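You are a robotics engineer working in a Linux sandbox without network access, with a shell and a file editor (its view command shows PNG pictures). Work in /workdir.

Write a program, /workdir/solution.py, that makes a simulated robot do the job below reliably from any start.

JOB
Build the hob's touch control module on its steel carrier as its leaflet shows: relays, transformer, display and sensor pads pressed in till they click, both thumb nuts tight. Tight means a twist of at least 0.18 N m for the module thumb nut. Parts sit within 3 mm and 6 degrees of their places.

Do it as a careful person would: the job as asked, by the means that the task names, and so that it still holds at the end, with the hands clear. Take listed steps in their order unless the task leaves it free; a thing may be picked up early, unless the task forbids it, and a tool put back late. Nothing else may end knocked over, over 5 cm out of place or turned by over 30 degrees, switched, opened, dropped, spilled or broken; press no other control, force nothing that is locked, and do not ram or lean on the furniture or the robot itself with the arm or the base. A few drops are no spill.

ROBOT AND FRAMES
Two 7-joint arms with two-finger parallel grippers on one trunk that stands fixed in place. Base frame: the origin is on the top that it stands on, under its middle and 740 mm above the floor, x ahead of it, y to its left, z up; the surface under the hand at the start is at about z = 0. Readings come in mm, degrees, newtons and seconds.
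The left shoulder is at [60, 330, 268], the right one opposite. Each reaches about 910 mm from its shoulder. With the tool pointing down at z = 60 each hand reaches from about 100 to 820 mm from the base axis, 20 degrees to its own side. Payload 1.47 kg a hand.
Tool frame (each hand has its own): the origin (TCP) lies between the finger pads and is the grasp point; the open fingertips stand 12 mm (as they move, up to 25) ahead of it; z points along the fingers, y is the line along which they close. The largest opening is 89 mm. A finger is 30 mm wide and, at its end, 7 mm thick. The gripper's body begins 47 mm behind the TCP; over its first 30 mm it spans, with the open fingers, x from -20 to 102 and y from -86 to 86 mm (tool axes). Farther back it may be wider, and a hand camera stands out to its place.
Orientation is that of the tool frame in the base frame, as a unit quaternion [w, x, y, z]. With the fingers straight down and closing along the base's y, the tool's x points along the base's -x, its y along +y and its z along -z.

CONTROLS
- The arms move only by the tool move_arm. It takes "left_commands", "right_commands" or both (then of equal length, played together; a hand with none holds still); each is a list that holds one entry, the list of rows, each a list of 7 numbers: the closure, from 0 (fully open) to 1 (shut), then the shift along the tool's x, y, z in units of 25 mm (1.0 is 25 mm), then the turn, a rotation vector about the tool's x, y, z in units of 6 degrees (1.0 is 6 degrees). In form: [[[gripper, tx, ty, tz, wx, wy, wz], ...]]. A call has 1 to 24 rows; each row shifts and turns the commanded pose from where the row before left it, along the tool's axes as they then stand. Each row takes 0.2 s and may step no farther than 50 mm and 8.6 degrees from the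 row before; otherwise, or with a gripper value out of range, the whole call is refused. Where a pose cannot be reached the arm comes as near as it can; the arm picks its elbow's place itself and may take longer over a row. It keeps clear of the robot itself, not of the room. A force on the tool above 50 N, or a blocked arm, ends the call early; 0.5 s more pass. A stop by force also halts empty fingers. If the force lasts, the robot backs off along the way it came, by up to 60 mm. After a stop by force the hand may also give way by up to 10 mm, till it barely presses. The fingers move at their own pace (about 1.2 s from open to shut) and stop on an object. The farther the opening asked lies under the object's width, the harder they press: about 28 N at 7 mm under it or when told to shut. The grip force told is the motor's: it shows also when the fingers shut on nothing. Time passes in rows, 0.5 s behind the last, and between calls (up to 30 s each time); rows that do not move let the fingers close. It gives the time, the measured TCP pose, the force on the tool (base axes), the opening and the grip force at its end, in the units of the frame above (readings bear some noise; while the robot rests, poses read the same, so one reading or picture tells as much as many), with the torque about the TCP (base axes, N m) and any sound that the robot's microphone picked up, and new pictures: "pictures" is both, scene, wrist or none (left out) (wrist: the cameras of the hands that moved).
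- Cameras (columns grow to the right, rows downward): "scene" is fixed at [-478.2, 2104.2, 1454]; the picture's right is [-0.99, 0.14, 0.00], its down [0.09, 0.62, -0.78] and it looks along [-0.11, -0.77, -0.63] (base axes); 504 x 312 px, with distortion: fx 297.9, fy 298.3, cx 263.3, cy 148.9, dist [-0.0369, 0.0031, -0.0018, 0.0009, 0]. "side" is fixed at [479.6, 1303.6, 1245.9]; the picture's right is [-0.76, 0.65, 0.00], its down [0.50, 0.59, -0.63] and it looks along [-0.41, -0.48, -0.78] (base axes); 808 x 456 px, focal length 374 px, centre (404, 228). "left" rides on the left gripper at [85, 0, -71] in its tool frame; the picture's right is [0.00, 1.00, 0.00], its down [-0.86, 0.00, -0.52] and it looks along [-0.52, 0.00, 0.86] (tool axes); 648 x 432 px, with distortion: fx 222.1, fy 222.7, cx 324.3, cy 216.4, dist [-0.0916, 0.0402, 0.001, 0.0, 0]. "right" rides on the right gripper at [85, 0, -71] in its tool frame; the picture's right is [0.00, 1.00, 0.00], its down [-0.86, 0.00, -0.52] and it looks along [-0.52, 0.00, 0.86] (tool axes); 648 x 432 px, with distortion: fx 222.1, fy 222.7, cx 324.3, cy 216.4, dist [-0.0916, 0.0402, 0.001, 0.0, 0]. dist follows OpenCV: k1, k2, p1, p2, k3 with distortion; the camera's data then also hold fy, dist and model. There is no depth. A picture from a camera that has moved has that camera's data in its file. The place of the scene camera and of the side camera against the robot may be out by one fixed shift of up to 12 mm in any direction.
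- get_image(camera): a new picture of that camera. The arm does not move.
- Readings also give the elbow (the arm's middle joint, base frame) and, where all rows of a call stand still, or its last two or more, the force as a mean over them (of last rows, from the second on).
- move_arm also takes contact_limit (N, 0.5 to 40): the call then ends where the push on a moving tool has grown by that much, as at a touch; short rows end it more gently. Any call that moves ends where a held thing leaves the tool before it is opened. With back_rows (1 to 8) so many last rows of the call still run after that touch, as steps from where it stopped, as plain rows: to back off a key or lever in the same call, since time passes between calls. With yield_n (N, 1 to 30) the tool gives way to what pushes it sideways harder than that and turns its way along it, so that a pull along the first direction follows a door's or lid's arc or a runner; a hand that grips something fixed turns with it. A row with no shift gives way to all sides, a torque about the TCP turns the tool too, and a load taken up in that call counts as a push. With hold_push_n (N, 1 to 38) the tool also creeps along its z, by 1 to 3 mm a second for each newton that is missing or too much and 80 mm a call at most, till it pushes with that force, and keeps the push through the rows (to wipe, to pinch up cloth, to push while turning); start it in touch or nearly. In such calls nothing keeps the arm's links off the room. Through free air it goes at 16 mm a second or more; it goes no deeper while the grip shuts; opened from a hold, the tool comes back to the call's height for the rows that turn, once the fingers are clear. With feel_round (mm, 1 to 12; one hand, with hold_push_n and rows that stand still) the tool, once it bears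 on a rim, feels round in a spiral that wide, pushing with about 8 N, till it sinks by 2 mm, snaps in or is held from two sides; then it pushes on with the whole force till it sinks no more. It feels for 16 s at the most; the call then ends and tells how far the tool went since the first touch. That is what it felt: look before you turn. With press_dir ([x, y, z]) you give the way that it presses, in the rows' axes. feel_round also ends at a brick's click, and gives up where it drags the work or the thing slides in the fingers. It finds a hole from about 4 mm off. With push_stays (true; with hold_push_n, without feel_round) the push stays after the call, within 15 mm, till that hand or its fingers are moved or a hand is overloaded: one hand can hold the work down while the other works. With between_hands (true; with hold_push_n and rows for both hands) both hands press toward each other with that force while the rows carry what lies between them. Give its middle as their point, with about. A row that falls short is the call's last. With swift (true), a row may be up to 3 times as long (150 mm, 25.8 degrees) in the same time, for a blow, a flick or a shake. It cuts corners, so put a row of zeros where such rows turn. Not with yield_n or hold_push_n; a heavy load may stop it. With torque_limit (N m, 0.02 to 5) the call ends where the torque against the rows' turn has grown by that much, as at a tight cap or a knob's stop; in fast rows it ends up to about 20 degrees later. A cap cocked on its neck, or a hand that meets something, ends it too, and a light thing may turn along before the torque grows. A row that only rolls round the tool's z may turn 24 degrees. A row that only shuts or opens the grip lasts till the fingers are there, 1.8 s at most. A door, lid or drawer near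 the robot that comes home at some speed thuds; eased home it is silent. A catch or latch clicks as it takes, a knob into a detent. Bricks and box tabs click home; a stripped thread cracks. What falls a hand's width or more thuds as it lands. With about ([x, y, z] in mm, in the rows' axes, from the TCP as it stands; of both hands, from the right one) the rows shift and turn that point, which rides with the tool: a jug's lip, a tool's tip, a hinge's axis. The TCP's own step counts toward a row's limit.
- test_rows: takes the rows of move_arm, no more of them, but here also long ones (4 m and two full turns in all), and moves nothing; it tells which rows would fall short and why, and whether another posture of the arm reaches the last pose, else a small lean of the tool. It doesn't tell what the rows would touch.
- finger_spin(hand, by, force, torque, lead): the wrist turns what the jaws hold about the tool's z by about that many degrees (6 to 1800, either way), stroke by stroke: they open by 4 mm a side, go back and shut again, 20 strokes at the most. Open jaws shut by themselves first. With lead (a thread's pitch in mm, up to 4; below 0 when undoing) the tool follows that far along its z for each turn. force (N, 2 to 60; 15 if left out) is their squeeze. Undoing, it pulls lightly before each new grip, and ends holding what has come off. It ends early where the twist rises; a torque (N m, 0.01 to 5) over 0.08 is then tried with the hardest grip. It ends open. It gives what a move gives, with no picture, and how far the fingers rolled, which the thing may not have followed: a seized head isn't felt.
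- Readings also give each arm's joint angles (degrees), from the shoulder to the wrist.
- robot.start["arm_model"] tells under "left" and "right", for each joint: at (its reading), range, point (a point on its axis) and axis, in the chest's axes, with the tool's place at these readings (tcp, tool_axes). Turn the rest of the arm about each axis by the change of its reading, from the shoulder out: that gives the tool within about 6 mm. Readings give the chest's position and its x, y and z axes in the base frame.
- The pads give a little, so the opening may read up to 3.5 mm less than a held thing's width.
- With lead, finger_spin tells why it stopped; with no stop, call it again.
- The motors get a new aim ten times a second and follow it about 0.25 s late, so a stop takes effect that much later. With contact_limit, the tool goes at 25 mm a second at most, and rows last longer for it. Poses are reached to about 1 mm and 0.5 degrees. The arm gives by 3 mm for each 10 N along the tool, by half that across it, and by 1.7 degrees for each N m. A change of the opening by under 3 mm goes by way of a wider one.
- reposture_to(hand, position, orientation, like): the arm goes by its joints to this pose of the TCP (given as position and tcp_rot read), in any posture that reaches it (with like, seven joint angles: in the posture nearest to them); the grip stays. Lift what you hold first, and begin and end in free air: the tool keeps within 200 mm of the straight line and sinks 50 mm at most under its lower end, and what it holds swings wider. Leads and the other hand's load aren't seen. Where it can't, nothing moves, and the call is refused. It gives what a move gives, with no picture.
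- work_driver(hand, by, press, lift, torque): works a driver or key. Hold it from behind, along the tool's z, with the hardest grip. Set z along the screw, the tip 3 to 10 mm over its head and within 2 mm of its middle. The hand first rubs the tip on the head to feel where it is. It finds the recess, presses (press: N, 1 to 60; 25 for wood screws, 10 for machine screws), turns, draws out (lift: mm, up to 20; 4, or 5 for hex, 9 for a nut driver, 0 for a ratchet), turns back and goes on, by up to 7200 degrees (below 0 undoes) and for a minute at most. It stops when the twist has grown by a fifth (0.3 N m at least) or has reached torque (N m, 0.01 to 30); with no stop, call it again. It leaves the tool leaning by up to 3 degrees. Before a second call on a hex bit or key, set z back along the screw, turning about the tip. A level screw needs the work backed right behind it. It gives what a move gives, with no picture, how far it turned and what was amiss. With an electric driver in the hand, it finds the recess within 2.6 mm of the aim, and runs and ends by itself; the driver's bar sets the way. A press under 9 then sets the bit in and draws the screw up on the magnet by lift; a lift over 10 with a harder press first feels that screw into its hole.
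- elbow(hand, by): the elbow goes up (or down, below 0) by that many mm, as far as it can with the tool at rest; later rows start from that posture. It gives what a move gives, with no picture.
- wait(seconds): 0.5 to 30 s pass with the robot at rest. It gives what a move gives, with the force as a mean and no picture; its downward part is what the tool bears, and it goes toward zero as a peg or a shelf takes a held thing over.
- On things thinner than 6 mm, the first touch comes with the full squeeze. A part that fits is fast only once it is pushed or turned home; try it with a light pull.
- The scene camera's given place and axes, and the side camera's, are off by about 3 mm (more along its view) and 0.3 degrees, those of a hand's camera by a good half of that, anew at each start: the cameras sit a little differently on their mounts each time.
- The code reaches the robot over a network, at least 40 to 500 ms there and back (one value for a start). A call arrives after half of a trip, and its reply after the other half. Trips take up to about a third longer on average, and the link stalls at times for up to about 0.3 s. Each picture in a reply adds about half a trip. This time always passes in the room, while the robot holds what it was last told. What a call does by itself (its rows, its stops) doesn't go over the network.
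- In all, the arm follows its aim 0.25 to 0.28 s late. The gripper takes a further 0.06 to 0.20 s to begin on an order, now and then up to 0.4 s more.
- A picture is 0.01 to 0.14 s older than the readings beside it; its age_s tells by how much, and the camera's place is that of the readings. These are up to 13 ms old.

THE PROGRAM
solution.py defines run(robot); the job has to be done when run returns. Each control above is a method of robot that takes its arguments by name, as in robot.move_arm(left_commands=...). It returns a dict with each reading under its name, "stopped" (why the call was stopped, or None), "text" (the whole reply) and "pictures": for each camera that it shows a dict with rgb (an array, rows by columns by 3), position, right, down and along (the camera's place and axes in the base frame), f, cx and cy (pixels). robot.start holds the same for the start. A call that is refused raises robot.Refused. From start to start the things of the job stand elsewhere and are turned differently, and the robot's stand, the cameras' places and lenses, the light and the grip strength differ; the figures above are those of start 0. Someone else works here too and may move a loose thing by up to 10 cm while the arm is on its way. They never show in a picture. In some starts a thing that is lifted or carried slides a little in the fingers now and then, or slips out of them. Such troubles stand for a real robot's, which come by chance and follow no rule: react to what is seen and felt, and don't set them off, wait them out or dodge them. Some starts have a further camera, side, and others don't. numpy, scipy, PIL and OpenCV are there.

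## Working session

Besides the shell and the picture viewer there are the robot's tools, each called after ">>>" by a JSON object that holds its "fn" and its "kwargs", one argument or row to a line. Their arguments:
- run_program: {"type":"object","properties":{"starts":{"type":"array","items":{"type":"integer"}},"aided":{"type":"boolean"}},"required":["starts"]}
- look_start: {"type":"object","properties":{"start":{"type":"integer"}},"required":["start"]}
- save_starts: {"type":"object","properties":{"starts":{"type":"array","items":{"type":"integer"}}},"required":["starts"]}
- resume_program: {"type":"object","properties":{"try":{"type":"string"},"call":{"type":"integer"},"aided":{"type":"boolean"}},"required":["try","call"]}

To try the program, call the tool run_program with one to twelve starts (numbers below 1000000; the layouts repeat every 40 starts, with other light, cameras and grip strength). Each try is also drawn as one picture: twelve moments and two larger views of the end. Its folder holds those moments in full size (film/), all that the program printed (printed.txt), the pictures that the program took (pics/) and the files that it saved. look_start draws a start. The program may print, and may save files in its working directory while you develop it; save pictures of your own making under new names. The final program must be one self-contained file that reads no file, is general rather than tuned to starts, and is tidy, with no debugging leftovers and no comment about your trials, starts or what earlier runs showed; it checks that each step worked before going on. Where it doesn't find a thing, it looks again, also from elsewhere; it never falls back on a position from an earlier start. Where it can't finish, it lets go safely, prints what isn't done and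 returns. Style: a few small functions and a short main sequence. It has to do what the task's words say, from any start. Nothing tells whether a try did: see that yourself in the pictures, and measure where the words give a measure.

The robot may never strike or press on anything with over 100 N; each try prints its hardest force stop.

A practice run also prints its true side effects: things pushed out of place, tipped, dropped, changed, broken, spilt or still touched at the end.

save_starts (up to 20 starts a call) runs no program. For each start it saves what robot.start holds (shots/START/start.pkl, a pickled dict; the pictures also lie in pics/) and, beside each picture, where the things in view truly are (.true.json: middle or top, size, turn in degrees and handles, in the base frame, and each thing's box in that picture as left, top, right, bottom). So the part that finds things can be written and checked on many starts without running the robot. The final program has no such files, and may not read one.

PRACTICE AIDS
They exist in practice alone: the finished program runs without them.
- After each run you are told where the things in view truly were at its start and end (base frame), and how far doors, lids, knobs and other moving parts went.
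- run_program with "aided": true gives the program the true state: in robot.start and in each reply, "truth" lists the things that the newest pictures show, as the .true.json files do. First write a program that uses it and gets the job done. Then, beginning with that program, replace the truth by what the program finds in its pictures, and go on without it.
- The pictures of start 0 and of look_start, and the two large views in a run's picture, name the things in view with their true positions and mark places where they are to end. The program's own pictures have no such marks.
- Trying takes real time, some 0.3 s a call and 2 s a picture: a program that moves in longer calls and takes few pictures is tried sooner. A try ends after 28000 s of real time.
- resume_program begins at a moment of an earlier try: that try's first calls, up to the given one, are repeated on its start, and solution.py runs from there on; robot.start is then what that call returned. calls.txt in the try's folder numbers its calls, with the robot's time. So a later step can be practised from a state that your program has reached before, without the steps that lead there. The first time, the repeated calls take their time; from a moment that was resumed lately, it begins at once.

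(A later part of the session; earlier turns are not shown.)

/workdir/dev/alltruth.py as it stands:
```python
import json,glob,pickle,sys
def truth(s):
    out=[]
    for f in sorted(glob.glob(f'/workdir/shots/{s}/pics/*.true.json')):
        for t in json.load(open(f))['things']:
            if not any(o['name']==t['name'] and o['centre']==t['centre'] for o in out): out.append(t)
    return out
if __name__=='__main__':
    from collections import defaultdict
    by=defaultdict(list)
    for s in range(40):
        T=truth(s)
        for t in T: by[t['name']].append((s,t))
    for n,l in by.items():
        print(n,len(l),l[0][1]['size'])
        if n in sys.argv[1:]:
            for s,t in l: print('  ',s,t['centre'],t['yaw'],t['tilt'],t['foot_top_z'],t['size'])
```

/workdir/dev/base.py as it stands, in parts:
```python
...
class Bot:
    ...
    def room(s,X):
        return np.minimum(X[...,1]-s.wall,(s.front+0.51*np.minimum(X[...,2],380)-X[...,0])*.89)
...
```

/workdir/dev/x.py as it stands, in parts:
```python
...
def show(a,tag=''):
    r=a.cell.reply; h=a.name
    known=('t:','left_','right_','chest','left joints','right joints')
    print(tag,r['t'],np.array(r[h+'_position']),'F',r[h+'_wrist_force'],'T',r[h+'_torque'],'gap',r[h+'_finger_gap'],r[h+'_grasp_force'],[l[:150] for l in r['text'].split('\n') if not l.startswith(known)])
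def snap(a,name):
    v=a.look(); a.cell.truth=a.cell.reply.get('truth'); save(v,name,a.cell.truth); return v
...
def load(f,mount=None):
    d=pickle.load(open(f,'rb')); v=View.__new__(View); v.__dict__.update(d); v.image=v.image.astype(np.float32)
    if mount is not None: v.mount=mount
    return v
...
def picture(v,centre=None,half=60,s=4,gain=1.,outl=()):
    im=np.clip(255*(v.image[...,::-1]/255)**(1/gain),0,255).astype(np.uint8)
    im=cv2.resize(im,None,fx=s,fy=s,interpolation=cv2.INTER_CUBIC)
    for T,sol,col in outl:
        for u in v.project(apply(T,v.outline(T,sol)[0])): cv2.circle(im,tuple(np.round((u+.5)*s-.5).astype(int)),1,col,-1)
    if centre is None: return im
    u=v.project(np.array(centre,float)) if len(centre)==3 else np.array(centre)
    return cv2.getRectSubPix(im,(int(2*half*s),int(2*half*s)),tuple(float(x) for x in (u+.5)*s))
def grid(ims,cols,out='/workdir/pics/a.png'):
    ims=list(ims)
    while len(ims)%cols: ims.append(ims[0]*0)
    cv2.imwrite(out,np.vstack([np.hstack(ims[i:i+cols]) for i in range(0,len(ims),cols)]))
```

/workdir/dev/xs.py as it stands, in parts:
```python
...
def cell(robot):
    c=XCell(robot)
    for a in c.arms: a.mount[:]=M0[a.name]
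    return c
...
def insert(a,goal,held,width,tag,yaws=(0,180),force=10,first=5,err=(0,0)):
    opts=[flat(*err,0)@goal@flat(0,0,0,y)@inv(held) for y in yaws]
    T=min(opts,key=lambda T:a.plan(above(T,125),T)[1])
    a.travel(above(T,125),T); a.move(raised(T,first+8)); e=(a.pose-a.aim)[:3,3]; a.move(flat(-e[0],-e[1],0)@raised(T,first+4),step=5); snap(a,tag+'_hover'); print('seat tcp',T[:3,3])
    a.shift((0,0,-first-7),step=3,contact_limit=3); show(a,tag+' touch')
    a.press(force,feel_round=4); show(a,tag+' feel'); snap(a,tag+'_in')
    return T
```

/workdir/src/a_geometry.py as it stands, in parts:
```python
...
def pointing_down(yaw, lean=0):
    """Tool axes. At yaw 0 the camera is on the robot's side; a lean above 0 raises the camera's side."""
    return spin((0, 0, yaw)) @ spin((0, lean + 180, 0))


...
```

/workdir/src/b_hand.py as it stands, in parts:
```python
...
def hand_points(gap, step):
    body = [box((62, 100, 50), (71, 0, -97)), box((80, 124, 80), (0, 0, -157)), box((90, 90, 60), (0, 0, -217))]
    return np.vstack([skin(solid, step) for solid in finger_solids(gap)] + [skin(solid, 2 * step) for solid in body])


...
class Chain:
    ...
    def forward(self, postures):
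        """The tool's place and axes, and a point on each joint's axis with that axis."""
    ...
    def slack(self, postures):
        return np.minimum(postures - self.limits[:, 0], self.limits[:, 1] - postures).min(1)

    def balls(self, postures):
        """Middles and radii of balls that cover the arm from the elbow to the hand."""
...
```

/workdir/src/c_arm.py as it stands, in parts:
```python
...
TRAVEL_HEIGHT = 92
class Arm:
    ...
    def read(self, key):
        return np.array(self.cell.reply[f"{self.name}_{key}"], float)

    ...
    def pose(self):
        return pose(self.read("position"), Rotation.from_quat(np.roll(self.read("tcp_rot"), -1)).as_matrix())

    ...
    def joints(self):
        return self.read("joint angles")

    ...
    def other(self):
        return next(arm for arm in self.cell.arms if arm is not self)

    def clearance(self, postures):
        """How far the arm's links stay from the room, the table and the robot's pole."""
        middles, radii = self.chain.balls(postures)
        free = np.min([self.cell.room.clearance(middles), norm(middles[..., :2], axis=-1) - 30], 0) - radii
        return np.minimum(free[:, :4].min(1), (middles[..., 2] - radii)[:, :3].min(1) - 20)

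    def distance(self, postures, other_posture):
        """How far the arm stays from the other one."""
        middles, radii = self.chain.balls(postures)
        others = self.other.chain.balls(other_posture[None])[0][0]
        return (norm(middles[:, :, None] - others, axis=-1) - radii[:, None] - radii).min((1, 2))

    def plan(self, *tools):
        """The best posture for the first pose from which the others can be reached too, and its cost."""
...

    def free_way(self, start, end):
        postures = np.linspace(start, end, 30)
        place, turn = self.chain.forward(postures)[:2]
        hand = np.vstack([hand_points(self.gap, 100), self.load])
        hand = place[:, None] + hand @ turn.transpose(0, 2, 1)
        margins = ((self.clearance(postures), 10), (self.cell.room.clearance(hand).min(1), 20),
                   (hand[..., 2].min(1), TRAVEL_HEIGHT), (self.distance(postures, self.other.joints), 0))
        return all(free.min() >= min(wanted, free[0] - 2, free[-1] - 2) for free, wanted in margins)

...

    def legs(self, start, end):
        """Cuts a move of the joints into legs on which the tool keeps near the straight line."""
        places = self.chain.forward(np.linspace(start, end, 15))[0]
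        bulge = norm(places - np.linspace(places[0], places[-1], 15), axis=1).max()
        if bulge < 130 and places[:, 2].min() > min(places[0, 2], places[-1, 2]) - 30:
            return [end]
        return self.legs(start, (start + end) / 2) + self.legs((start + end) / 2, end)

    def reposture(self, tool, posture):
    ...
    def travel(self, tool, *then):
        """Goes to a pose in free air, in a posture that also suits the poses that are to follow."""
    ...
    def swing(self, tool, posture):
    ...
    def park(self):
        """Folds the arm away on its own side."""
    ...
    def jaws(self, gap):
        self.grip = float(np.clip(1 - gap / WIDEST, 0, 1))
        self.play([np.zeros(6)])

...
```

>>> {"fn": "resume_program", "kwargs": {
  "try": "016_start0",
  "call": 205,
  "aided": true
}}

```text
start 0: the program crashed; ended at 413 s after 16 calls; force stops 0; side effects: tm nut is still touched; picture: runs/018_start0/film.png
truly, at the start (base frame, mm): module carrier middle [366.0, 106.0, 37.0], turned 164.0 degrees; brown power board middle [319.0, 430.0, 28.0], turned -89.0 degrees; green touch board middle [429.0, 432.0, 29.0], turned -89.0 degrees; white spacer middle [347.0, 254.0, 15.0], turned 169.0 degrees; white spacer middle [302.0, -295.0, 15.0], turned 32.0 degrees; blue relay middle [179.0, -171.0, 10.0], turned -115.0 degrees; blue relay middle [440.0, -340.0, 10.0], turned -56.0 degrees; blue relay middle [223.0, -17.0, 8.0], turned -161.0 degrees; small transformer middle [308.0, -40.0, 21.0], turned 69.0 degrees; digit display middle [277.0, -128.0, 16.0], turned -79.0 degrees; sensor pad middle [188.0, 4.0, 8.0], turned -71.0 degrees; sensor pad middle [459.0, -202.0, 8.0], turned -55.0 degrees; sensor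 pad middle [485.0, -36.0, 8.0], turned 101.0 degrees; module thumb nut middle [457.0, -91.0, 8.0], turned 168.0 degrees; module thumb nut middle [376.0, -21.0, 7.0], turned 13.0 degrees; leaflet middle [625.0, -267.0, 133.0], turned -90.0 degrees
truly, at the end (base frame, mm): module carrier middle [363.0, 108.0, 37.0], turned 164.0 degrees; brown power board middle [364.0, 108.0, 28.0], turned 164.0 degrees; green touch board middle [363.0, 107.0, 62.0], turned 164.0 degrees; blue relay middle [179.0, -171.0, 10.0], turned -115.0 degrees; blue relay middle [150.0, -53.0, 10.0], turned -71.0 degrees; digit display middle [277.0, -128.0, 16.0], turned -79.0 degrees; sensor pad middle [188.0, 4.0, 8.0], turned -71.0 degrees; sensor pad middle [459.0, -202.0, 8.0], turned -55.0 degrees; module thumb nut middle [457.0, -91.0, 8.0], turned 168.0 degrees; module thumb nut middle [335.0, 333.0, 235.0], turned -1.0 degrees; ribbed kit board middle [379.0, 431.0, 12.0], turned -89.0 degrees; leaflet middle [625.0, 160.0, 133.0], turned -90.0 degrees; leaflet middle [610.0, 602.0, 133.0], turned -90.0 degrees; grey work shorts middle [104.0, 789.0, 34.0]
grip nut 407.2 [375.8 -19.9  35.2] F [0.3, 0.1, -0.4] T [0.01, 0.01, 0.0] gap 25.1 28.2 []
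Traceback (most recent call last):
  File "solution.py", line 7, in run
    g=pose((0,0,10+fingertip(26)),pointing_down(0)); take(a,flat(376.3,-21,0,90)@g,26,'nut'); put(a,flat(160,130,0,90)@g,26)
                                                                                              ~~~^^^^^^^^^^^^^^^^^^^^^^^^^^^
  File "/workdir/dev/xs.py", line 24, in put
    a.travel(above(T,125),T); a.move(raised(T,10)); a.move(raised(T,-4),step=4,contact_limit=2); show(a,'put '+tag); a.jaws(width+14); a.move(above(T))
    ~~~~~~~~^^^^^^^^^^^^^^^^
  File "/workdir/src/c_arm.py", line 106, in travel
    self.swing(tool, posture)
    ~~~~~~~~~~^^^^^^^^^^^^^^^
  File "/workdir/src/c_arm.py", line 120, in swing
    raise Trouble(f"the {self.name} arm found no way to {tool[:3, 3].round()}")
x.Trouble: the right arm found no way to [160. 130. 149.]
```

```bash
cd /workdir; sed -n 206,225p runs/018_start0/calls.txt | tr '\n' ';'; ls runs/018_start0/film
```

```text
206 394.2 s move_arm;207 396.9 s reposture_to;208 399.3 s reposture_to;209 402.8 s reposture_to;210 404.3 s move_arm;211 405.8 s move_arm;212 407.2 s move_arm;213 408.9 s move_arm;214 411.6 s reposture_to;215 413.3 s reposture_to;00_392s.png
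01_392s.png
02_392s.png
03_413s.png
04_413s.png
05_413s.png
06_413s.png
07_413s.png
08_413s.png
09_413s.png
10_413s.png
11_413s.png
```

View /workdir/runs/018_start0/film.png

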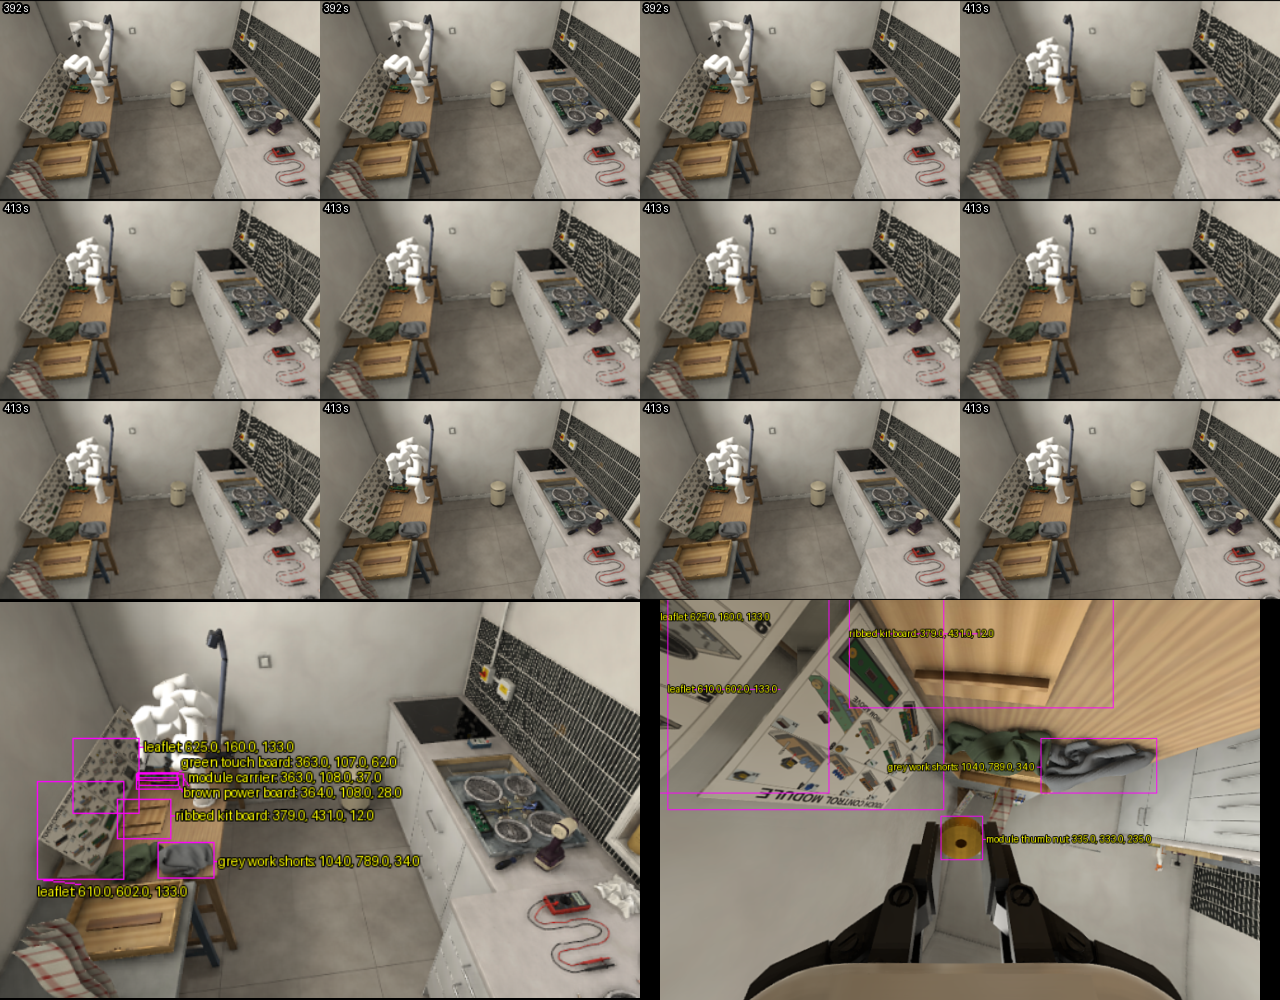

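```bash
cd /workdir; cat > solution.py <<'E'
import sys; sys.path.insert(0,'/workdir/dev')
from xs import *
def run(robot):
    c=cell(robot); L,R=c.arms
    L.park(); print('left',L.joints,L.chain.balls(L.joints[None])[0])
    def test(a,p,yaw,lean=0):
        T=pose(p,pointing_down(yaw,lean)); q,cost=a.plan(T)
        if q is None: print(p,yaw,'no plan'); return
        try: a.reposture(T,q); res='ok dq %.0f'%np.abs(a.joints-q).max()
        except robot.Refused as e: res=str(e)
        m=a.chain.balls(q[None])[0][0]
        print(a.name,p,yaw,'dist %.0f pole'%a.distance(q[None],a.other.joints)[0],norm(m[:,:2],axis=1).round(),q.round(),res)
    R.travel(pose((250,100,150),pointing_down(90)))
    for p in ((200,130,150),(160,130,150),(160,60,150),(160,0,150),(130,0,150),(110,0,150),(130,-60,150),(100,-100,150),(60,-120,150),(20,-140,150)): test(R,p,90)
    T=pose((135,610,430),pointing_down(255)); T=pose((60+130,330+400,400),pointing_down(255)); L.swing(T,L.plan(T)[0]); print('left',L.joints,L.chain.balls(L.joints[None])[0])
    R.travel(pose((250,100,150),pointing_down(90)))
    for p in ((200,130,150),(160,130,150),(160,180,150),(190,220,150),(210,260,150),(130,130,150),(110,130,150)): test(R,p,90)
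    R.travel(pose((300,-300,150),pointing_down(180)))
    for p in ((250,-300,150),(220,-300,150),(200,-300,150),(180,-300,150),(160,-300,150)): test(R,p,180)
    for p in ((200,-300,100),(180,-300,100),(160,-300,100),(140,-300,100)): test(R,p,180,-20)
    for p in ((200,-300,100),(180,-300,100),(160,-300,100),(140,-300,100)): test(R,p,20,25)
E
```

```text
(no output)
```

>>> {"fn": "run_program", "kwargs": {
  "starts": [0]
}}

```text
start 0: the program crashed; ended at 51 s after 24 calls; force stops 1, the hardest at 50 N; side effects: tm relay is still touched; picture: runs/019_start0/film.png
truly, at the start (base frame, mm): module carrier middle [366.0, 106.0, 37.0], turned 164.0 degrees; brown power board middle [319.0, 430.0, 28.0], turned -89.0 degrees; green touch board middle [429.0, 432.0, 29.0], turned -89.0 degrees; white spacer middle [347.0, 254.0, 15.0], turned 169.0 degrees; white spacer middle [302.0, -295.0, 15.0], turned 32.0 degrees; blue relay middle [179.0, -171.0, 10.0], turned -115.0 degrees; blue relay middle [440.0, -340.0, 10.0], turned -56.0 degrees; blue relay middle [223.0, -17.0, 8.0], turned -161.0 degrees; small transformer middle [308.0, -40.0, 21.0], turned 69.0 degrees; digit display middle [277.0, -128.0, 16.0], turned -79.0 degrees; sensor pad middle [188.0, 4.0, 8.0], turned -71.0 degrees; sensor pad middle [459.0, -202.0, 8.0], turned -55.0 degrees; sensor pad middle [485.0, -36.0, 8.0], turned 101.0 degrees; module thumb nut middle [457.0, -91.0, 8.0], turned 168.0 degrees; module thumb nut middle [376.0, -21.0, 7.0], turned 13.0 degrees; leaflet middle [625.0, -267.0, 133.0], turned -90.0 degrees
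truly, at the end (base frame, mm): module carrier middle [366.0, 106.0, 37.0], turned 164.0 degrees; brown power board middle [319.0, 430.0, 28.0], turned -89.0 degrees; green touch board middle [429.0, 432.0, 29.0], turned -89.0 degrees; white spacer middle [347.0, 254.0, 15.0], turned 169.0 degrees; white spacer middle [302.0, -295.0, 15.0], turned 32.0 degrees; blue relay middle [179.0, -171.0, 10.0], turned -115.0 degrees; blue relay middle [440.0, -340.0, 10.0], turned -56.0 degrees; blue relay middle [232.0, -26.0, 8.0], turned -179.0 degrees; blue relay middle [150.0, -53.0, 10.0], turned -71.0 degrees; small transformer middle [308.0, -41.0, 21.0], turned 69.0 degrees; digit display middle [277.0, -129.0, 16.0], turned -79.0 degrees; sensor pad middle [188.0, 4.0, 8.0], turned -71.0 degrees; sensor pad middle [459.0, -202.0, 8.0], turned -55.0 degrees; sensor pad middle [485.0, -36.0, 8.0], turned 101.0 degrees; module thumb nut middle [457.0, -91.0, 8.0], turned 168.0 degrees; module thumb nut middle [376.0, -21.0, 7.0], turned 13.0 degrees
113.] [ 44.  11.  42. 121. 171. -52.   1.] ok dq 2
right (130, -60, 150) 90 dist 120 pole [229. 136. 201. 143. 155.] [ -23.  -38.   76.  137. -137.  -62.  -65.] ok dq 1
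right (100, -100, 150) 90 dist 131 pole [284. 169. 177. 141. 160.] [  -5.  -37.   63.  145. -142.  -60.  -60.] it found no way there; nothing moved
right (60, -120, 150) 90 dist 132 pole [328. 190. 148. 134. 157.] [   5.  -45.   58.  151. -138.  -64.  -58.] it found no way there; nothing moved
right (20, -140, 150) 90 dist 159 pole [368. 217. 128. 141. 166.] [  5.  47. 125. 154. 138. -65.  72.] it found no way there; nothing moved
left [-70.   -9.5  -1.7  98.8  -0.3  90.8   3.2] [[[ 59.63 333.75 565.62]
  [113.1  495.94 606.45]
  [166.58 658.13 647.28]
  [190.32 730.11 550.05]
  [196.78 754.2  470.2 ]]]
right (200, 130, 150) 90 dist 123 pole [252. 154. 184. 239. 226.] [ 91.   8. -19. 122.   3.  51. 161.] ok dq 3
right (160, 130, 150) 90 dist 7 pole [241. 169. 244. 206. 191.] [ 43.  46.  59.  86. 139. -71.  18.] it found no way there; nothing moved
right (160, 180, 150) 90 dist 89 pole [348. 233. 218. 241. 223.] [  14.   47.   81.  109.  -50.   71. -158.] ok dq 2
right (190, 220, 150) 90 dist 75 pole [330. 241. 260. 291. 272.] [  21.   52.   77.   97.  -53.   75. -161.] it found no way there; nothing moved
right (210, 260, 150) 90 dist 61 pole [304. 244. 296. 334. 315.] [  29.   57.   73.   84.  -55.   79. -165.] it found no way there; nothing moved
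right (130, 130, 150) 90 dist 117 pole [368. 232. 173. 184. 167.] [   3.   42.   89.  122.  -47.   66. -155.] ok dq 0
right (110, 130, 150) 90 dist 110 pole [361. 221. 158. 170. 152.] [   5.   42.   89.  122.  -47.   66. -153.] ok dq 0
Traceback (most recent call last):
  File "solution.py", line 18, in run
    R.travel(pose((300,-300,150),pointing_down(180)))
    ~~~~~~~~^^^^^^^^^^^^^^^^^^^^^^^^^^^^^^^^^^^^^^^^^
  File "/workdir/src/c_arm.py", line 106, in travel
    self.swing(tool, posture)
    ~~~~~~~~~~^^^^^^^^^^^^^^^
  File "/workdir/src/c_arm.py", line 116, in swing
    self.reposture(pose(place[0], turn[0]), leg)
    ~~~~~~~~~~~~~~^^^^^^^^^^^^^^^^^^^^^^^^^^^^^^
  File "/workdir/src/c_arm.py", line 97, in reposture
    raise Trouble(f"the {self.name} arm was stopped on its way")
x.Trouble: the right arm was stopped on its way
```

```bash
cd /workdir; d=$(ls -d runs/* | tail -1); echo $d; cat $d/printed.txt | cut -c1-230 | head -30
```

```text
runs/019_start0
left [-72.4 -32.2  -1.7 112.8  -0.9  99.5   1.2] [[[ 24.66 223.96 543.88]
  [ 68.9  380.48 610.04]
  [113.14 536.99 676.21]
  [134.02 609.85 578.96]
  [140.41 633.94 499.11]]]
right (200, 130, 150) 90 dist 48 pole [252. 154. 184. 239. 226.] [ 91.   8. -19. 122.   3.  51. 161.] ok dq 2
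right (160, 130, 150) 90 dist -34 pole [241. 169. 244. 206. 191.] [ 43.  46.  59.  86. 139. -71.  18.] it found no way there; nothing moved
right (160, 60, 150) 90 dist -14 pole [281. 171. 190. 171. 164.] [ 29.  35.  66. 106. 144. -63.  18.] ok dq 1
right (160, 0, 150) 90 dist 21 pole [309. 184. 160. 160. 162.] [ 13.  25.  75. 120. 151. -57.  14.] ok dq 1
right (130, 0, 150) 90 dist 7 pole [300. 164. 128. 130. 132.] [ 15.  24.  77. 122. 151. -56.  18.] ok dq 0
right (110, 0, 150) 90 dist 5 pole [261. 134. 133. 110. 113.] [ 44.  11.  42. 121. 171. -52.   1.] ok dq 2
right (130, -60, 150) 90 dist 120 pole [229. 136. 201. 143. 155.] [ -23.  -38.   76.  137. -137.  -62.  -65.] ok dq 1
right (100, -100, 150) 90 dist 131 pole [284. 169. 177. 141. 160.] [  -5.  -37.   63.  145. -142.  -60.  -60.] it found no way there; nothing moved
right (60, -120, 150) 90 dist 132 pole [328. 190. 148. 134. 157.] [   5.  -45.   58.  151. -138.  -64.  -58.] it found no way there; nothing moved
right (20, -140, 150) 90 dist 159 pole [368. 217. 128. 141. 166.] [  5.  47. 125. 154. 138. -65.  72.] it found no way there; nothing moved
left [-70.   -9.5  -1.7  98.8  -0.3  90.8   3.2] [[[ 59.63 333.75 565.62]
  [113.1  495.94 606.45]
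  [166.58 658.13 647.28]
  [190.32 730.11 550.05]
  [196.78 754.2  470.2 ]]]
right (200, 130, 150) 90 dist 123 pole [252. 154. 184. 239. 226.] [ 91.   8. -19. 122.   3.  51. 161.] ok dq 3
right (160, 130, 150) 90 dist 7 pole [241. 169. 244. 206. 191.] [ 43.  46.  59.  86. 139. -71.  18.] it found no way there; nothing moved
right (160, 180, 150) 90 dist 89 pole [348. 233. 218. 241. 223.] [  14.   47.   81.  109.  -50.   71. -158.] ok dq 2
right (190, 220, 150) 90 dist 75 pole [330. 241. 260. 291. 272.] [  21.   52.   77.   97.  -53.   75. -161.] it found no way there; nothing moved
right (210, 260, 150) 90 dist 61 pole [304. 244. 296. 334. 315.] [  29.   57.   73.   84.  -55.   79. -165.] it found no way there; nothing moved
right (130, 130, 150) 90 dist 117 pole [368. 232. 173. 184. 167.] [   3.   42.   89.  122.  -47.   66. -155.] ok dq 0
right (110, 130, 150) 90 dist 110 pole [361. 221. 158. 170. 152.] [   5.   42.   89.  122.  -47.   66. -153.] ok dq 0
Traceback (most recent call last):
```

```bash
cd /workdir; tail -5 runs/019_start0/calls.txt; cat > solution.py <<'E'
import sys; sys.path.insert(0,'/workdir/dev')
from xs import *
def run(robot):
    c=cell(robot); L,R=c.arms
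    old=Arm.reposture
    def rp(a,T,q):
        q0=a.joints; Q=np.linspace(q0,q,9); print('from',q0.round(),'to',q.round(),'z along',a.chain.forward(Q)[0][:,2].round(),'dist',a.distance(Q,a.other.joints).min().round())
        try: old(a,T,q)
        except robot.Refused as e: print(e); raise
        finally: print('  now',a.joints.round(),a.pose[:3,3],c.reply['t']); show(a)
    Arm.reposture=rp
    R.travel(pose((300,-300,150),pointing_down(180)))
E
```

```text
13 39.2 s reposture_to
14 46.5 s reposture_to
15 48.1 s reposture_to
16 49.0 s reposture_to
17 51.2 s reposture_to
```

>>> {"fn": "resume_program", "kwargs": {
  "try": "019_start0",
  "call": 16
}}

```text
start 0: the program ran to its end; ended at 52 s after 2 calls; force stops 0; side effects: none; picture: runs/020_start0/film.png
truly, at the start (base frame, mm): module carrier middle [366.0, 106.0, 37.0], turned 164.0 degrees; brown power board middle [319.0, 430.0, 28.0], turned -89.0 degrees; green touch board middle [429.0, 432.0, 29.0], turned -89.0 degrees; white spacer middle [347.0, 254.0, 15.0], turned 169.0 degrees; white spacer middle [302.0, -295.0, 15.0], turned 32.0 degrees; blue relay middle [179.0, -171.0, 10.0], turned -115.0 degrees; blue relay middle [440.0, -340.0, 10.0], turned -56.0 degrees; blue relay middle [223.0, -17.0, 8.0], turned -161.0 degrees; small transformer middle [308.0, -40.0, 21.0], turned 69.0 degrees; digit display middle [277.0, -128.0, 16.0], turned -79.0 degrees; sensor pad middle [188.0, 4.0, 8.0], turned -71.0 degrees; sensor pad middle [459.0, -202.0, 8.0], turned -55.0 degrees; sensor pad middle [485.0, -36.0, 8.0], turned 101.0 degrees; module thumb nut middle [457.0, -91.0, 8.0], turned 168.0 degrees; module thumb nut middle [376.0, -21.0, 7.0], turned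 13.0 degrees; leaflet middle [625.0, -267.0, 133.0], turned -90.0 degrees
truly, at the end (base frame, mm): module carrier middle [366.0, 106.0, 37.0], turned 164.0 degrees; brown power board middle [319.0, 430.0, 28.0], turned -89.0 degrees; green touch board middle [429.0, 432.0, 29.0], turned -89.0 degrees; white spacer middle [347.0, 254.0, 15.0], turned 169.0 degrees; white spacer middle [302.0, -295.0, 15.0], turned 32.0 degrees; blue relay middle [179.0, -171.0, 10.0], turned -115.0 degrees; blue relay middle [440.0, -340.0, 10.0], turned -56.0 degrees; blue relay middle [233.0, -23.0, 8.0], turned 156.0 degrees; blue relay middle [150.0, -53.0, 10.0], turned -71.0 degrees; small transformer middle [308.0, -42.0, 21.0], turned 69.0 degrees; digit display middle [283.0, -158.0, 16.0], turned -112.0 degrees; sensor pad middle [188.0, 4.0, 8.0], turned -71.0 degrees; sensor pad middle [459.0, -202.0, 8.0], turned -55.0 degrees; sensor pad middle [485.0, -36.0, 8.0], turned 101.0 degrees; module thumb nut middle [458.0, -91.0, 8.0], turned 168.0 degrees; module thumb nut middle [376.0, -21.0, 7.0], turned 13.0 degrees
from [   5.   42.   90.  122.  -47.   66. -152.] to [  1.  17.  66. 142. -37.  63. -91.] z along [150. 128. 108.  91.  77.  65.  56.  49.  45.] dist 111.0
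  now [  1.  16.  66. 142. -37.  63. -91.] [230.8 -84.3  45.2] 49.4
 49.4 [230.8 -84.3  45.2] F [-2.5, 0.8, 3.6] T [0.11, 0.04, 0.09] gap 89.7 0.9 []
from [  1.  16.  66. 142. -37.  63. -91.] to [ -1. -44.   9. 166.   7.  58.   1.] z along [ 45.  51.  63.  77.  93. 108. 122. 136. 150.] dist 256.0
  now [ -1. -44.   9. 166.   7.  58.   1.] [ 299.8 -300.2  150.4] 52.0
 52.0 [ 299.8 -300.2  150.4] F [-1.1, -0.2, 0.9] T [0.0, -0.01, 0.03] gap 88.7 0.1 []
```

```bash
cd /workdir; python - <<'E'
import sys; sys.path.insert(0,'dev')
from alltruth import *
import numpy as np
rows=[]
for s in range(40):
    for t in truth(s):
        if any(k in t['name'] for k in ('relay','pad','nut','spacer','display','transformer','carrier')):
            c=np.array(t['centre'][:2]); pts=[c]
            if 'carrier' in t['name']: pts=[c+k*104*np.array([np.cos(np.radians(t['yaw'])),np.sin(np.radians(t['yaw']))]) for k in (-1,1)]
            for c in pts:
                d=[np.linalg.norm(c-b) for b in ((0,0),(60,-330),(60,330))]
                if d[0]<150 or min(d[1:])<200: rows.append((s,t['name'],c.round().tolist(),t['tilt'],np.round(d).tolist()))
for r in rows: print(r)
print([len([t for t in truth(s) if any(k in t['name'] for k in ('relay','pad','nut','spacer','display','transformer'))]) for s in range(40)])
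E
cat > solution.py <<'E'
import sys; sys.path.insert(0,'/workdir/dev')
from xs import *
def run(robot):
    c=cell(robot); L,R=c.arms
    L.park()
    R.travel(pose((330,-100,330),pointing_down(180,-10))); snap(R,'a')
    R.travel(pose((300,-100,330),pointing_down(0,70))); snap(R,'b')
    R.travel(pose((250,-100,150),pointing_down(90)))
    def t(p):
        d=R.aim[:3,:3].T@(np.array(p)-R.aim[:3,3])/25/12
        r=robot.test_rows(right_commands=[[[0.5,*d,0,0,0]]*12]); print(p,{k:v for k,v in r.items() if k not in('pictures',)})
    t((0,0,150)); t((10,-100,150)); t((60,-330,150)); t((300,-100,150))
E
python - <<'E'
s=open('/workdir/src/c_arm.py').read()
a=s.index("    def free_way"); b=s.index("    def legs")
s=s[:a]+'''    def margins(self, postures):
        """By how much the arm, the hand and its load keep clear of everything, each with its margin taken off."""
        place, turn = self.chain.forward(postures)[:2]
        hand = place[:, None] + np.vstack([hand_points(self.gap, 100), self.load]) @ turn.transpose(0, 2, 1)
        return np.stack([self.clearance(postures) - 10, self.cell.room.clearance(hand).min(1) - 20,
                         hand[..., 2].min(1) - TRAVEL_HEIGHT, self.distance(postures, self.other.joints)], 1)

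    def ways(self, end):
        """Series of postures that lead to the given one through free air, the direct one first."""
        start, chance = self.joints, np.random.default_rng(0)
        least = np.minimum(self.margins(np.array([start, end])).min(0) - 2, 0)
        for spread in np.linspace(0, 45, 400):
            between = start + (end - start) * chance.uniform(.2, .8) + chance.normal(size=7) * spread
            way = [start, between, end] if spread else [start, end]
            postures = np.vstack([np.linspace(a, b, 25) for a, b in zip(way, way[1:])])
            if self.chain.slack(between[None])[0] > 3 and (self.margins(postures) >= least).all():
                yield way

'''+s[b:]
open('/workdir/src/c_arm.py','w').write(s)
E
```

```text
(0, 'blue relay', [179.0, -171.0], 0, [248.0, 199.0, 515.0])
(1, 'module carrier', [143.0, 199.0], 0, [245.0, 535.0, 155.0])
(1, 'blue relay', [165.0, -215.0], 0, [271.0, 156.0, 555.0])
(2, 'blue relay', [112.0, -428.0], 0, [442.0, 111.0, 760.0])
(2, 'sensor pad', [141.0, -217.0], 0, [259.0, 139.0, 553.0])
(2, 'sensor pad', [152.0, -406.0], 0, [434.0, 119.0, 742.0])
(2, 'module thumb nut', [112.0, -511.0], 0, [523.0, 188.0, 843.0])
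(3, 'white spacer', [160.0, -372.0], 0, [405.0, 108.0, 709.0])
(3, 'digit display', [117.0, -258.0], 0, [283.0, 92.0, 591.0])
(4, 'module carrier', [179.0, -269.0], 0, [323.0, 134.0, 611.0])
(4, 'white spacer', [11.0, -415.0], 0, [415.0, 98.0, 747.0])
(4, 'blue relay', [146.0, -476.0], 0, [498.0, 169.0, 811.0])
(5, 'small transformer', [98.0, -208.0], 0, [230.0, 128.0, 539.0])
(5, 'digit display', [242.0, -325.0], 0, [405.0, 182.0, 680.0])
(5, 'module thumb nut', [206.0, -373.0], 0, [426.0, 152.0, 718.0])
(6, 'white spacer', [224.0, -350.0], 0, [416.0, 165.0, 699.0])
(6, 'digit display', [166.0, 202.0], 0, [261.0, 542.0, 166.0])
(7, 'module carrier', [177.0, 234.0], 0, [293.0, 576.0, 151.0])
(7, 'white spacer', [211.0, -246.0], 0, [324.0, 173.0, 595.0])
(7, 'small transformer', [248.0, -359.0], 0, [436.0, 190.0, 714.0])
(7, 'sensor pad', [47.0, 131.0], 0, [139.0, 461.0, 199.0])
(8, 'white spacer', [209.0, -273.0], 0, [344.0, 160.0, 621.0])
(8, 'blue relay', [171.0, 174.0], 0, [244.0, 516.0, 191.0])
(8, 'blue relay', [201.0, -193.0], 90, [279.0, 197.0, 542.0])
(8, 'sensor pad', [72.0, 62.0], 0, [95.0, 392.0, 268.0])
(9, 'module carrier', [51.0, 200.0], 0, [206.0, 530.0, 130.0])
(9, 'blue relay', [196.0, -190.0], 0, [273.0, 195.0, 537.0])
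(10, 'blue relay', [181.0, -346.0], 0, [390.0, 122.0, 687.0])
(10, 'blue relay', [230.0, -359.0], 0, [426.0, 172.0, 710.0])
(10, 'module thumb nut', [130.0, -148.0], 0, [197.0, 195.0, 483.0])
(11, 'module carrier', [-2.0, 120.0], 0, [120.0, 454.0, 219.0])
(11, 'module carrier', [196.0, 184.0], 0, [269.0, 532.0, 199.0])
(11, 'white spacer', [250.0, -367.0], 0, [444.0, 194.0, 722.0])
(11, 'blue relay', [199.0, -391.0], 0, [439.0, 152.0, 734.0])
(12, 'small transformer', [79.0, -183.0], 0, [199.0, 148.0, 513.0])
(12, 'module thumb nut', [245.0, -330.0], 0, [411.0, 185.0, 685.0])
(13, 'small transformer', [191.0, 181.0], 0, [263.0, 528.0, 198.0])
(14, 'module carrier', [143.0, 176.0], 0, [227.0, 513.0, 175.0])
(14, 'white spacer', [180.0, -360.0], 0, [402.0, 124.0, 700.0])
(14, 'small transformer', [109.0, -11.0], 0, [110.0, 323.0, 345.0])
(14, 'digit display', [160.0, -249.0], 0, [296.0, 129.0, 588.0])
(15, 'blue relay', [258.0, -331.0], 0, [420.0, 198.0, 690.0])
(15, 'blue relay', [75.0, -72.0], 0, [104.0, 258.0, 402.0])
(15, 'sensor pad', [206.0, -214.0], 180, [297.0, 186.0, 563.0])
(16, 'white spacer', [103.0, -43.0], 0, [112.0, 290.0, 375.0])
(16, 'blue relay', [216.0, -445.0], 29, [495.0, 194.0, 791.0])
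(16, 'small transformer', [88.0, -500.0], 0, [508.0, 172.0, 830.0])
(16, 'digit display', [40.0, -224.0], 0, [228.0, 108.0, 554.0])
(17, 'blue relay', [116.0, -226.0], 0, [254.0, 118.0, 559.0])
(18, 'blue relay', [220.0, -332.0], 0, [398.0, 160.0, 681.0])
(18, 'sensor pad', [150.0, 164.0], 0, [222.0, 502.0, 189.0])
(19, 'blue relay', [255.0, -355.0], 0, [437.0, 197.0, 712.0])
(19, 'sensor pad', [201.0, -354.0], 0, [407.0, 143.0, 698.0])
(20, 'module thumb nut', [155.0, -261.0], 0, [304.0, 117.0, 599.0])
(21, 'white spacer', [234.0, -343.0], 0, [415.0, 174.0, 695.0])
(21, 'blue relay', [192.0, -205.0], 0, [281.0, 182.0, 551.0])
(21, 'sensor pad', [127.0, -194.0], 0, [232.0, 152.0, 528.0])
(21, 'module thumb nut', [112.0, -19.0], 0, [114.0, 315.0, 353.0])
(22, 'sensor pad', [192.0, -206.0], 0, [282.0, 181.0, 552.0])
(23, 'blue relay', [165.0, -182.0], 0, [246.0, 181.0, 523.0])
(23, 'small transformer', [172.0, -234.0], 0, [290.0, 148.0, 575.0])
(23, 'module thumb nut', [254.0, -352.0], 0, [434.0, 195.0, 709.0])
(24, 'blue relay', [236.0, -399.0], 0, [464.0, 189.0, 750.0])
(25, 'module carrier', [120.0, 199.0], 0, [232.0, 532.0, 144.0])
(25, 'sensor pad', [231.0, -281.0], 10, [364.0, 178.0, 634.0])
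(26, 'blue relay', [152.0, -199.0], 0, [250.0, 160.0, 537.0])
(26, 'module thumb nut', [123.0, 7.0], 0, [123.0, 343.0, 329.0])
(27, 'module carrier', [111.0, 65.0], 0, [128.0, 398.0, 270.0])
(28, 'module carrier', [125.0, 66.0], 0, [141.0, 401.0, 272.0])
(28, 'white spacer', [184.0, -199.0], 0, [271.0, 180.0, 543.0])
(28, 'module thumb nut', [156.0, -393.0], 0, [423.0, 115.0, 729.0])
(28, 'module thumb nut', [187.0, -268.0], 180, [327.0, 141.0, 611.0])
(29, 'module carrier', [50.0, 190.0], 0, [196.0, 520.0, 140.0])
(30, 'blue relay', [133.0, 64.0], 0, [148.0, 401.0, 276.0])
(30, 'sensor pad', [111.0, -65.0], 0, [129.0, 270.0, 398.0])
(30, 'sensor pad', [99.0, 27.0], 0, [103.0, 359.0, 305.0])
(30, 'module thumb nut', [156.0, -167.0], 0, [229.0, 189.0, 506.0])
(31, 'module carrier', [143.0, 209.0], 0, [253.0, 545.0, 147.0])
(31, 'module carrier', [133.0, 1.0], 0, [133.0, 339.0, 337.0])
(31, 'module thumb nut', [170.0, -349.0], 0, [388.0, 112.0, 688.0])
(32, 'module carrier', [117.0, 32.0], 0, [121.0, 366.0, 304.0])
(32, 'blue relay', [210.0, -382.0], 0, [436.0, 159.0, 728.0])
(32, 'module thumb nut', [160.0, -243.0], 0, [291.0, 133.0, 582.0])
(33, 'blue relay', [138.0, 29.0], 0, [141.0, 367.0, 311.0])
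(33, 'sensor pad', [216.0, -346.0], 0, [408.0, 157.0, 694.0])
(33, 'sensor pad', [209.0, -245.0], 93, [322.0, 172.0, 594.0])
(34, 'module carrier', [159.0, 164.0], 0, [228.0, 503.0, 194.0])
(35, 'white spacer', [15.0, -408.0], 0, [408.0, 90.0, 739.0])
(35, 'blue relay', [194.0, -273.0], 90, [335.0, 146.0, 618.0])
(35, 'small transformer', [203.0, -423.0], 0, [469.0, 171.0, 766.0])
(35, 'sensor pad', [133.0, -481.0], 0, [499.0, 168.0, 814.0])
(36, 'blue relay', [80.0, 88.0], 0, [119.0, 418.0, 243.0])
(36, 'sensor pad', [140.0, -157.0], 0, [210.0, 191.0, 494.0])
(36, 'module thumb nut', [69.0, -253.0], 0, [262.0, 78.0, 583.0])
(37, 'module carrier', [171.0, 246.0], 0, [300.0, 587.0, 139.0])
(37, 'white spacer', [178.0, -263.0], 0, [318.0, 136.0, 605.0])
(37, 'digit display', [125.0, -26.0], 0, [128.0, 311.0, 362.0])
(38, 'small transformer', [85.0, 43.0], 0, [95.0, 374.0, 288.0])
(38, 'sensor pad', [209.0, -303.0], 0, [368.0, 151.0, 650.0])
[12, 13, 13, 11, 12, 13, 11, 13, 13, 12, 13, 10, 13, 10, 13, 12, 12, 13, 10, 11, 13, 13, 11, 13, 10, 13, 11, 13, 13, 11, 13, 13, 13, 11, 11, 11, 13, 12, 13, 13]
```

>>> {"fn": "run_program", "kwargs": {
  "starts": [0],
  "aided": true
}}

```text
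start 0: the program ran to its end; ended at 22 s after 11 calls; force stops 0; side effects: none; picture: runs/021_start0/film.png
truly, at the start (base frame, mm): module carrier middle [366.0, 106.0, 37.0], turned 164.0 degrees; brown power board middle [319.0, 430.0, 28.0], turned -89.0 degrees; green touch board middle [429.0, 432.0, 29.0], turned -89.0 degrees; white spacer middle [347.0, 254.0, 15.0], turned 169.0 degrees; white spacer middle [302.0, -295.0, 15.0], turned 32.0 degrees; blue relay middle [179.0, -171.0, 10.0], turned -115.0 degrees; blue relay middle [440.0, -340.0, 10.0], turned -56.0 degrees; blue relay middle [223.0, -17.0, 8.0], turned -161.0 degrees; small transformer middle [308.0, -40.0, 21.0], turned 69.0 degrees; digit display middle [277.0, -128.0, 16.0], turned -79.0 degrees; sensor pad middle [188.0, 4.0, 8.0], turned -71.0 degrees; sensor pad middle [459.0, -202.0, 8.0], turned -55.0 degrees; sensor pad middle [485.0, -36.0, 8.0], turned 101.0 degrees; module thumb nut middle [457.0, -91.0, 8.0], turned 168.0 degrees; module thumb nut middle [376.0, -21.0, 7.0], turned 13.0 degrees; leaflet middle [625.0, -267.0, 133.0], turned -90.0 degrees
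truly, at the end (base frame, mm): module carrier middle [366.0, 106.0, 37.0], turned 164.0 degrees; brown power board middle [319.0, 430.0, 28.0], turned -89.0 degrees; green touch board middle [429.0, 432.0, 29.0], turned -89.0 degrees; white spacer middle [347.0, 254.0, 15.0], turned 169.0 degrees; white spacer middle [302.0, -295.0, 15.0], turned 32.0 degrees; blue relay middle [179.0, -171.0, 10.0], turned -115.0 degrees; blue relay middle [440.0, -340.0, 10.0], turned -56.0 degrees; blue relay middle [223.0, -17.0, 8.0], turned -161.0 degrees; blue relay middle [150.0, -53.0, 10.0], turned -71.0 degrees; small transformer middle [308.0, -40.0, 21.0], turned 69.0 degrees; digit display middle [277.0, -128.0, 16.0], turned -79.0 degrees; sensor pad middle [188.0, 4.0, 8.0], turned -71.0 degrees; sensor pad middle [459.0, -202.0, 8.0], turned -55.0 degrees; sensor pad middle [485.0, -36.0, 8.0], turned 101.0 degrees; module thumb nut middle [457.0, -91.0, 8.0], turned 168.0 degrees; module thumb nut middle [376.0, -21.0, 7.0], turned 13.0 degrees
oot_top_z': [-2.0, 18.0]}, {'name': 'module thumb nut', 'centre': [376.0, -21.0, 7.0], 'size': [26.0, 26.0, 14.0], 'yaw': 13.0, 'tilt': 0, 'foot_top_z': [0.0, 14.0]}]}
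(300, -100, 150) {'stopped': None, 'text': 'every row is in reach', 'every row is in reach': '', 'truth': [{'name': 'module carrier', 'centre': [366.0, 106.0, 37.0], 'size': [270.0, 90.0, 74.0], 'yaw': 164.0, 'tilt': 0, 'foot_top_z': [0.0, 74.0]}, {'name': 'brown power board', 'centre': [319.0, 430.0, 28.0], 'size': [240.0, 56.0, 7.0], 'yaw': -89.0, 'tilt': 0, 'foot_top_z': [24.0, 31.0]}, {'name': 'green touch board', 'centre': [429.0, 432.0, 29.0], 'size': [240.0, 56.0, 10.0], 'yaw': -89.0, 'tilt': 0, 'foot_top_z': [24.0, 34.0]}, {'name': 'white spacer', 'centre': [347.0, 254.0, 15.0], 'size': [15.0, 15.0, 30.0], 'yaw': 169.0, 'tilt': 0, 'foot_top_z': [0.0, 30.0]}, {'name': 'white spacer', 'centre': [302.0, -295.0, 15.0], 'size': [15.0, 15.0, 30.0], 'yaw': 32.0, 'tilt': 0, 'foot_top_z': [0.0, 30.0]}, {'name': 'blue relay', 'centre': [179.0, -171.0, 10.0], 'size': [16.0, 22.0, 20.0], 'yaw': -115.0, 'tilt': 0, 'foot_top_z': [0.0, 20.0]}, {'name': 'blue relay', 'centre': [440.0, -340.0, 10.0], 'size': [16.0, 22.0, 20.0], 'yaw': -56.0, 'tilt': 0, 'foot_top_z': [0.0, 20.0]}, {'name': 'blue relay', 'centre': [223.0, -17.0, 8.0], 'size': [16.0, 22.0, 20.0], 'yaw': -161.0, 'tilt': 90, 'foot_top_z': [0.0, 16.0]}, {'name': 'blue relay', 'centre': [150.0, -53.0, 10.0], 'size': [16.0, 22.0, 20.0], 'yaw': -71.0, 'tilt': 0, 'foot_top_z': [0.0, 20.0]}, {'name': 'small transformer', 'centre': [308.0, -40.0, 21.0], 'size': [32.0, 28.0, 24.0], 'yaw': 69.0, 'tilt': 10, 'foot_top_z': [6.0, 36.0]}, {'name': 'digit display', 'centre': [277.0, -128.0, 16.0], 'size': [40.0, 18.0, 14.0], 'yaw': -79.0, 'tilt': 0, 'foot_top_z': [9.0, 23.0]}, {'name': 'sensor pad', 'centre': [188.0, 4.0, 8.0], 'size': [16.0, 16.0, 15.0], 'yaw': -71.0, 'tilt': 0, 'foot_top_z': [0.0, 15.0]}, {'name': 'sensor pad', 'centre':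 [459.0, -202.0, 8.0], 'size': [16.0, 16.0, 15.0], 'yaw': -55.0, 'tilt': 0, 'foot_top_z': [0.0, 15.0]}, {'name': 'sensor pad', 'centre': [485.0, -36.0, 8.0], 'size': [16.0, 16.0, 15.0], 'yaw': 101.0, 'tilt': 0, 'foot_top_z': [0.0, 15.0]}, {'name': 'module thumb nut', 'centre': [457.0, -91.0, 8.0], 'size': [26.0, 26.0, 14.0], 'yaw': 168.0, 'tilt': 12, 'foot_top_z': [-2.0, 18.0]}, {'name': 'module thumb nut', 'centre': [376.0, -21.0, 7.0], 'size': [26.0, 26.0, 14.0], 'yaw': 13.0, 'tilt': 0, 'foot_top_z': [0.0, 14.0]}]}
```

```bash
cd /workdir; sed "s/, 'truth'.*//" runs/021_start0/printed.txt | cut -c1-900; python - <<'E'
import sys; sys.path.insert(0,'dev')
from xs import *
a=picture(load('runs/021_start0/a.pk'),s=1.2)[::-1,::-1]; b=picture(load('runs/021_start0/b.pk'),s=1.2)
grid([a,b],2)
E
```

```text
(0, 0, 150) {'stopped': None, 'text': "right hand would fall short: row 10, 11, 12 (row 10: the arm would meet the robot's body; short by 22.0 mm and 0.0 degrees; no clear posture reaches the last pose from here)", 'right hand would fall short': "row 10, 11, 12 (row 10: the arm would meet the robot's body; short by 22.0 mm and 0.0 degrees; no clear posture reaches the last pose from here)"
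(10, -100, 150) {'stopped': None, 'text': 'every row is in reach', 'every row is in reach': ''
(60, -330, 150) {'stopped': None, 'text': "right hand would fall short: row 7, 8, 9, 10, 11, 12 (row 7: the arm would meet the robot's body; short by 5.0 mm and 0.0 degrees; no clear posture reaches the last pose from here)", 'right hand would fall short': "row 7, 8, 9, 10, 11, 12 (row 7: the arm would meet the robot's body; short by 5.0 mm and 0.0 degrees; no clear posture reaches the last pose from here)"
(300, -100, 150) {'stopped': None, 'text': 'every row is in reach', 'every row is in reach': ''
```

View /workdir/pics/a.png

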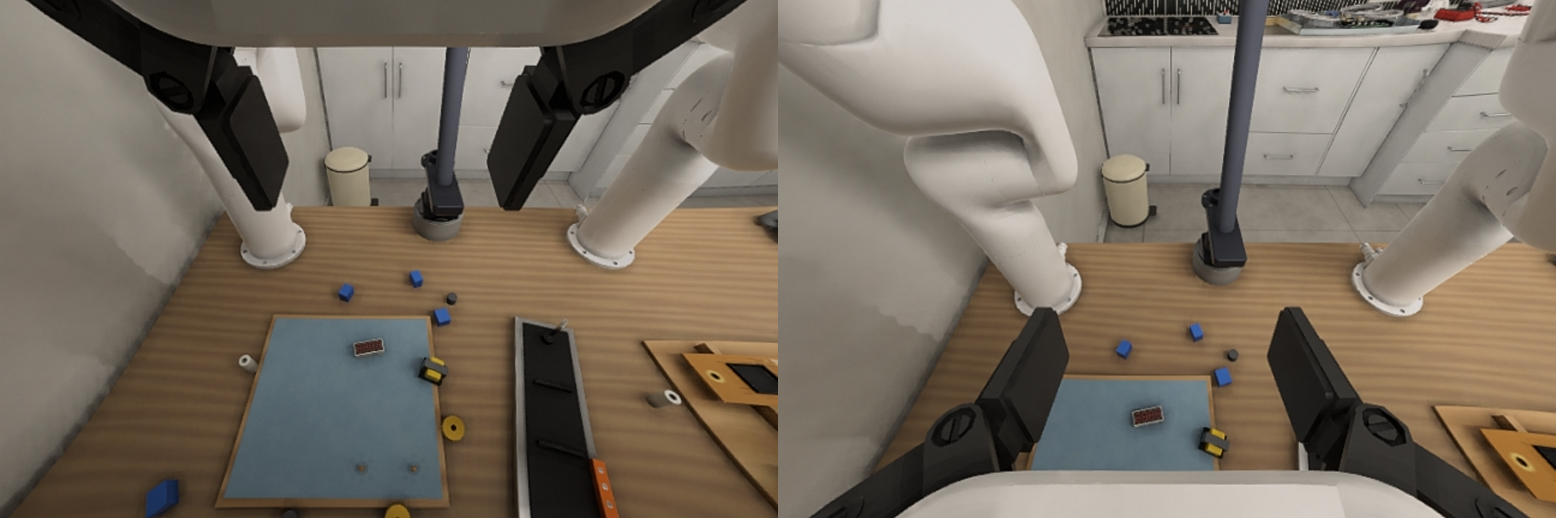

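```bash
cd /workdir
cat > solution.py <<'E'
import sys; sys.path.insert(0,'/workdir/dev')
from xs import *
def run(robot):
    c=cell(robot); L,R=c.arms
    R.jaws(40)
    def cam(at,target):
        z=np.array(target,float)-at; z/=norm(z); x=np.cross(z,(0,0,1)); x/=norm(x)
        return pose(at,np.stack([x,np.cross(z,x),z],1))@inv(CAMERA)
    n=0
    T=cam((330,200,300),(330,-150,260)); L.swing(T,L.plan(T)[0])
    for yaw,p in ((180,(330,-150,170)),(90,(330,-150,170)),(270,(330,-150,170))):
        T=pose(p,pointing_down(yaw)); R.swing(T,R.plan(T)[0]); v=snap(L,f'arm{n}'); pickle.dump((R.joints,R.pose),open(f'q{n}.pk','wb')); n+=1
    for k,(at,tg) in enumerate((((150,60,330),(60,-330,300)),((420,-130,380),(60,-330,300)))):
        R.park(); T=cam(at,tg); q=L.plan(T)[0]
        if q is None: print('none',at); continue
        try: L.swing(T,q); snap(L,f'arm{n}'); pickle.dump((R.joints,R.pose),open(f'q{n}.pk','wb')); n+=1
        except Trouble as e: print(e)
E
```

```text
(no output)
```

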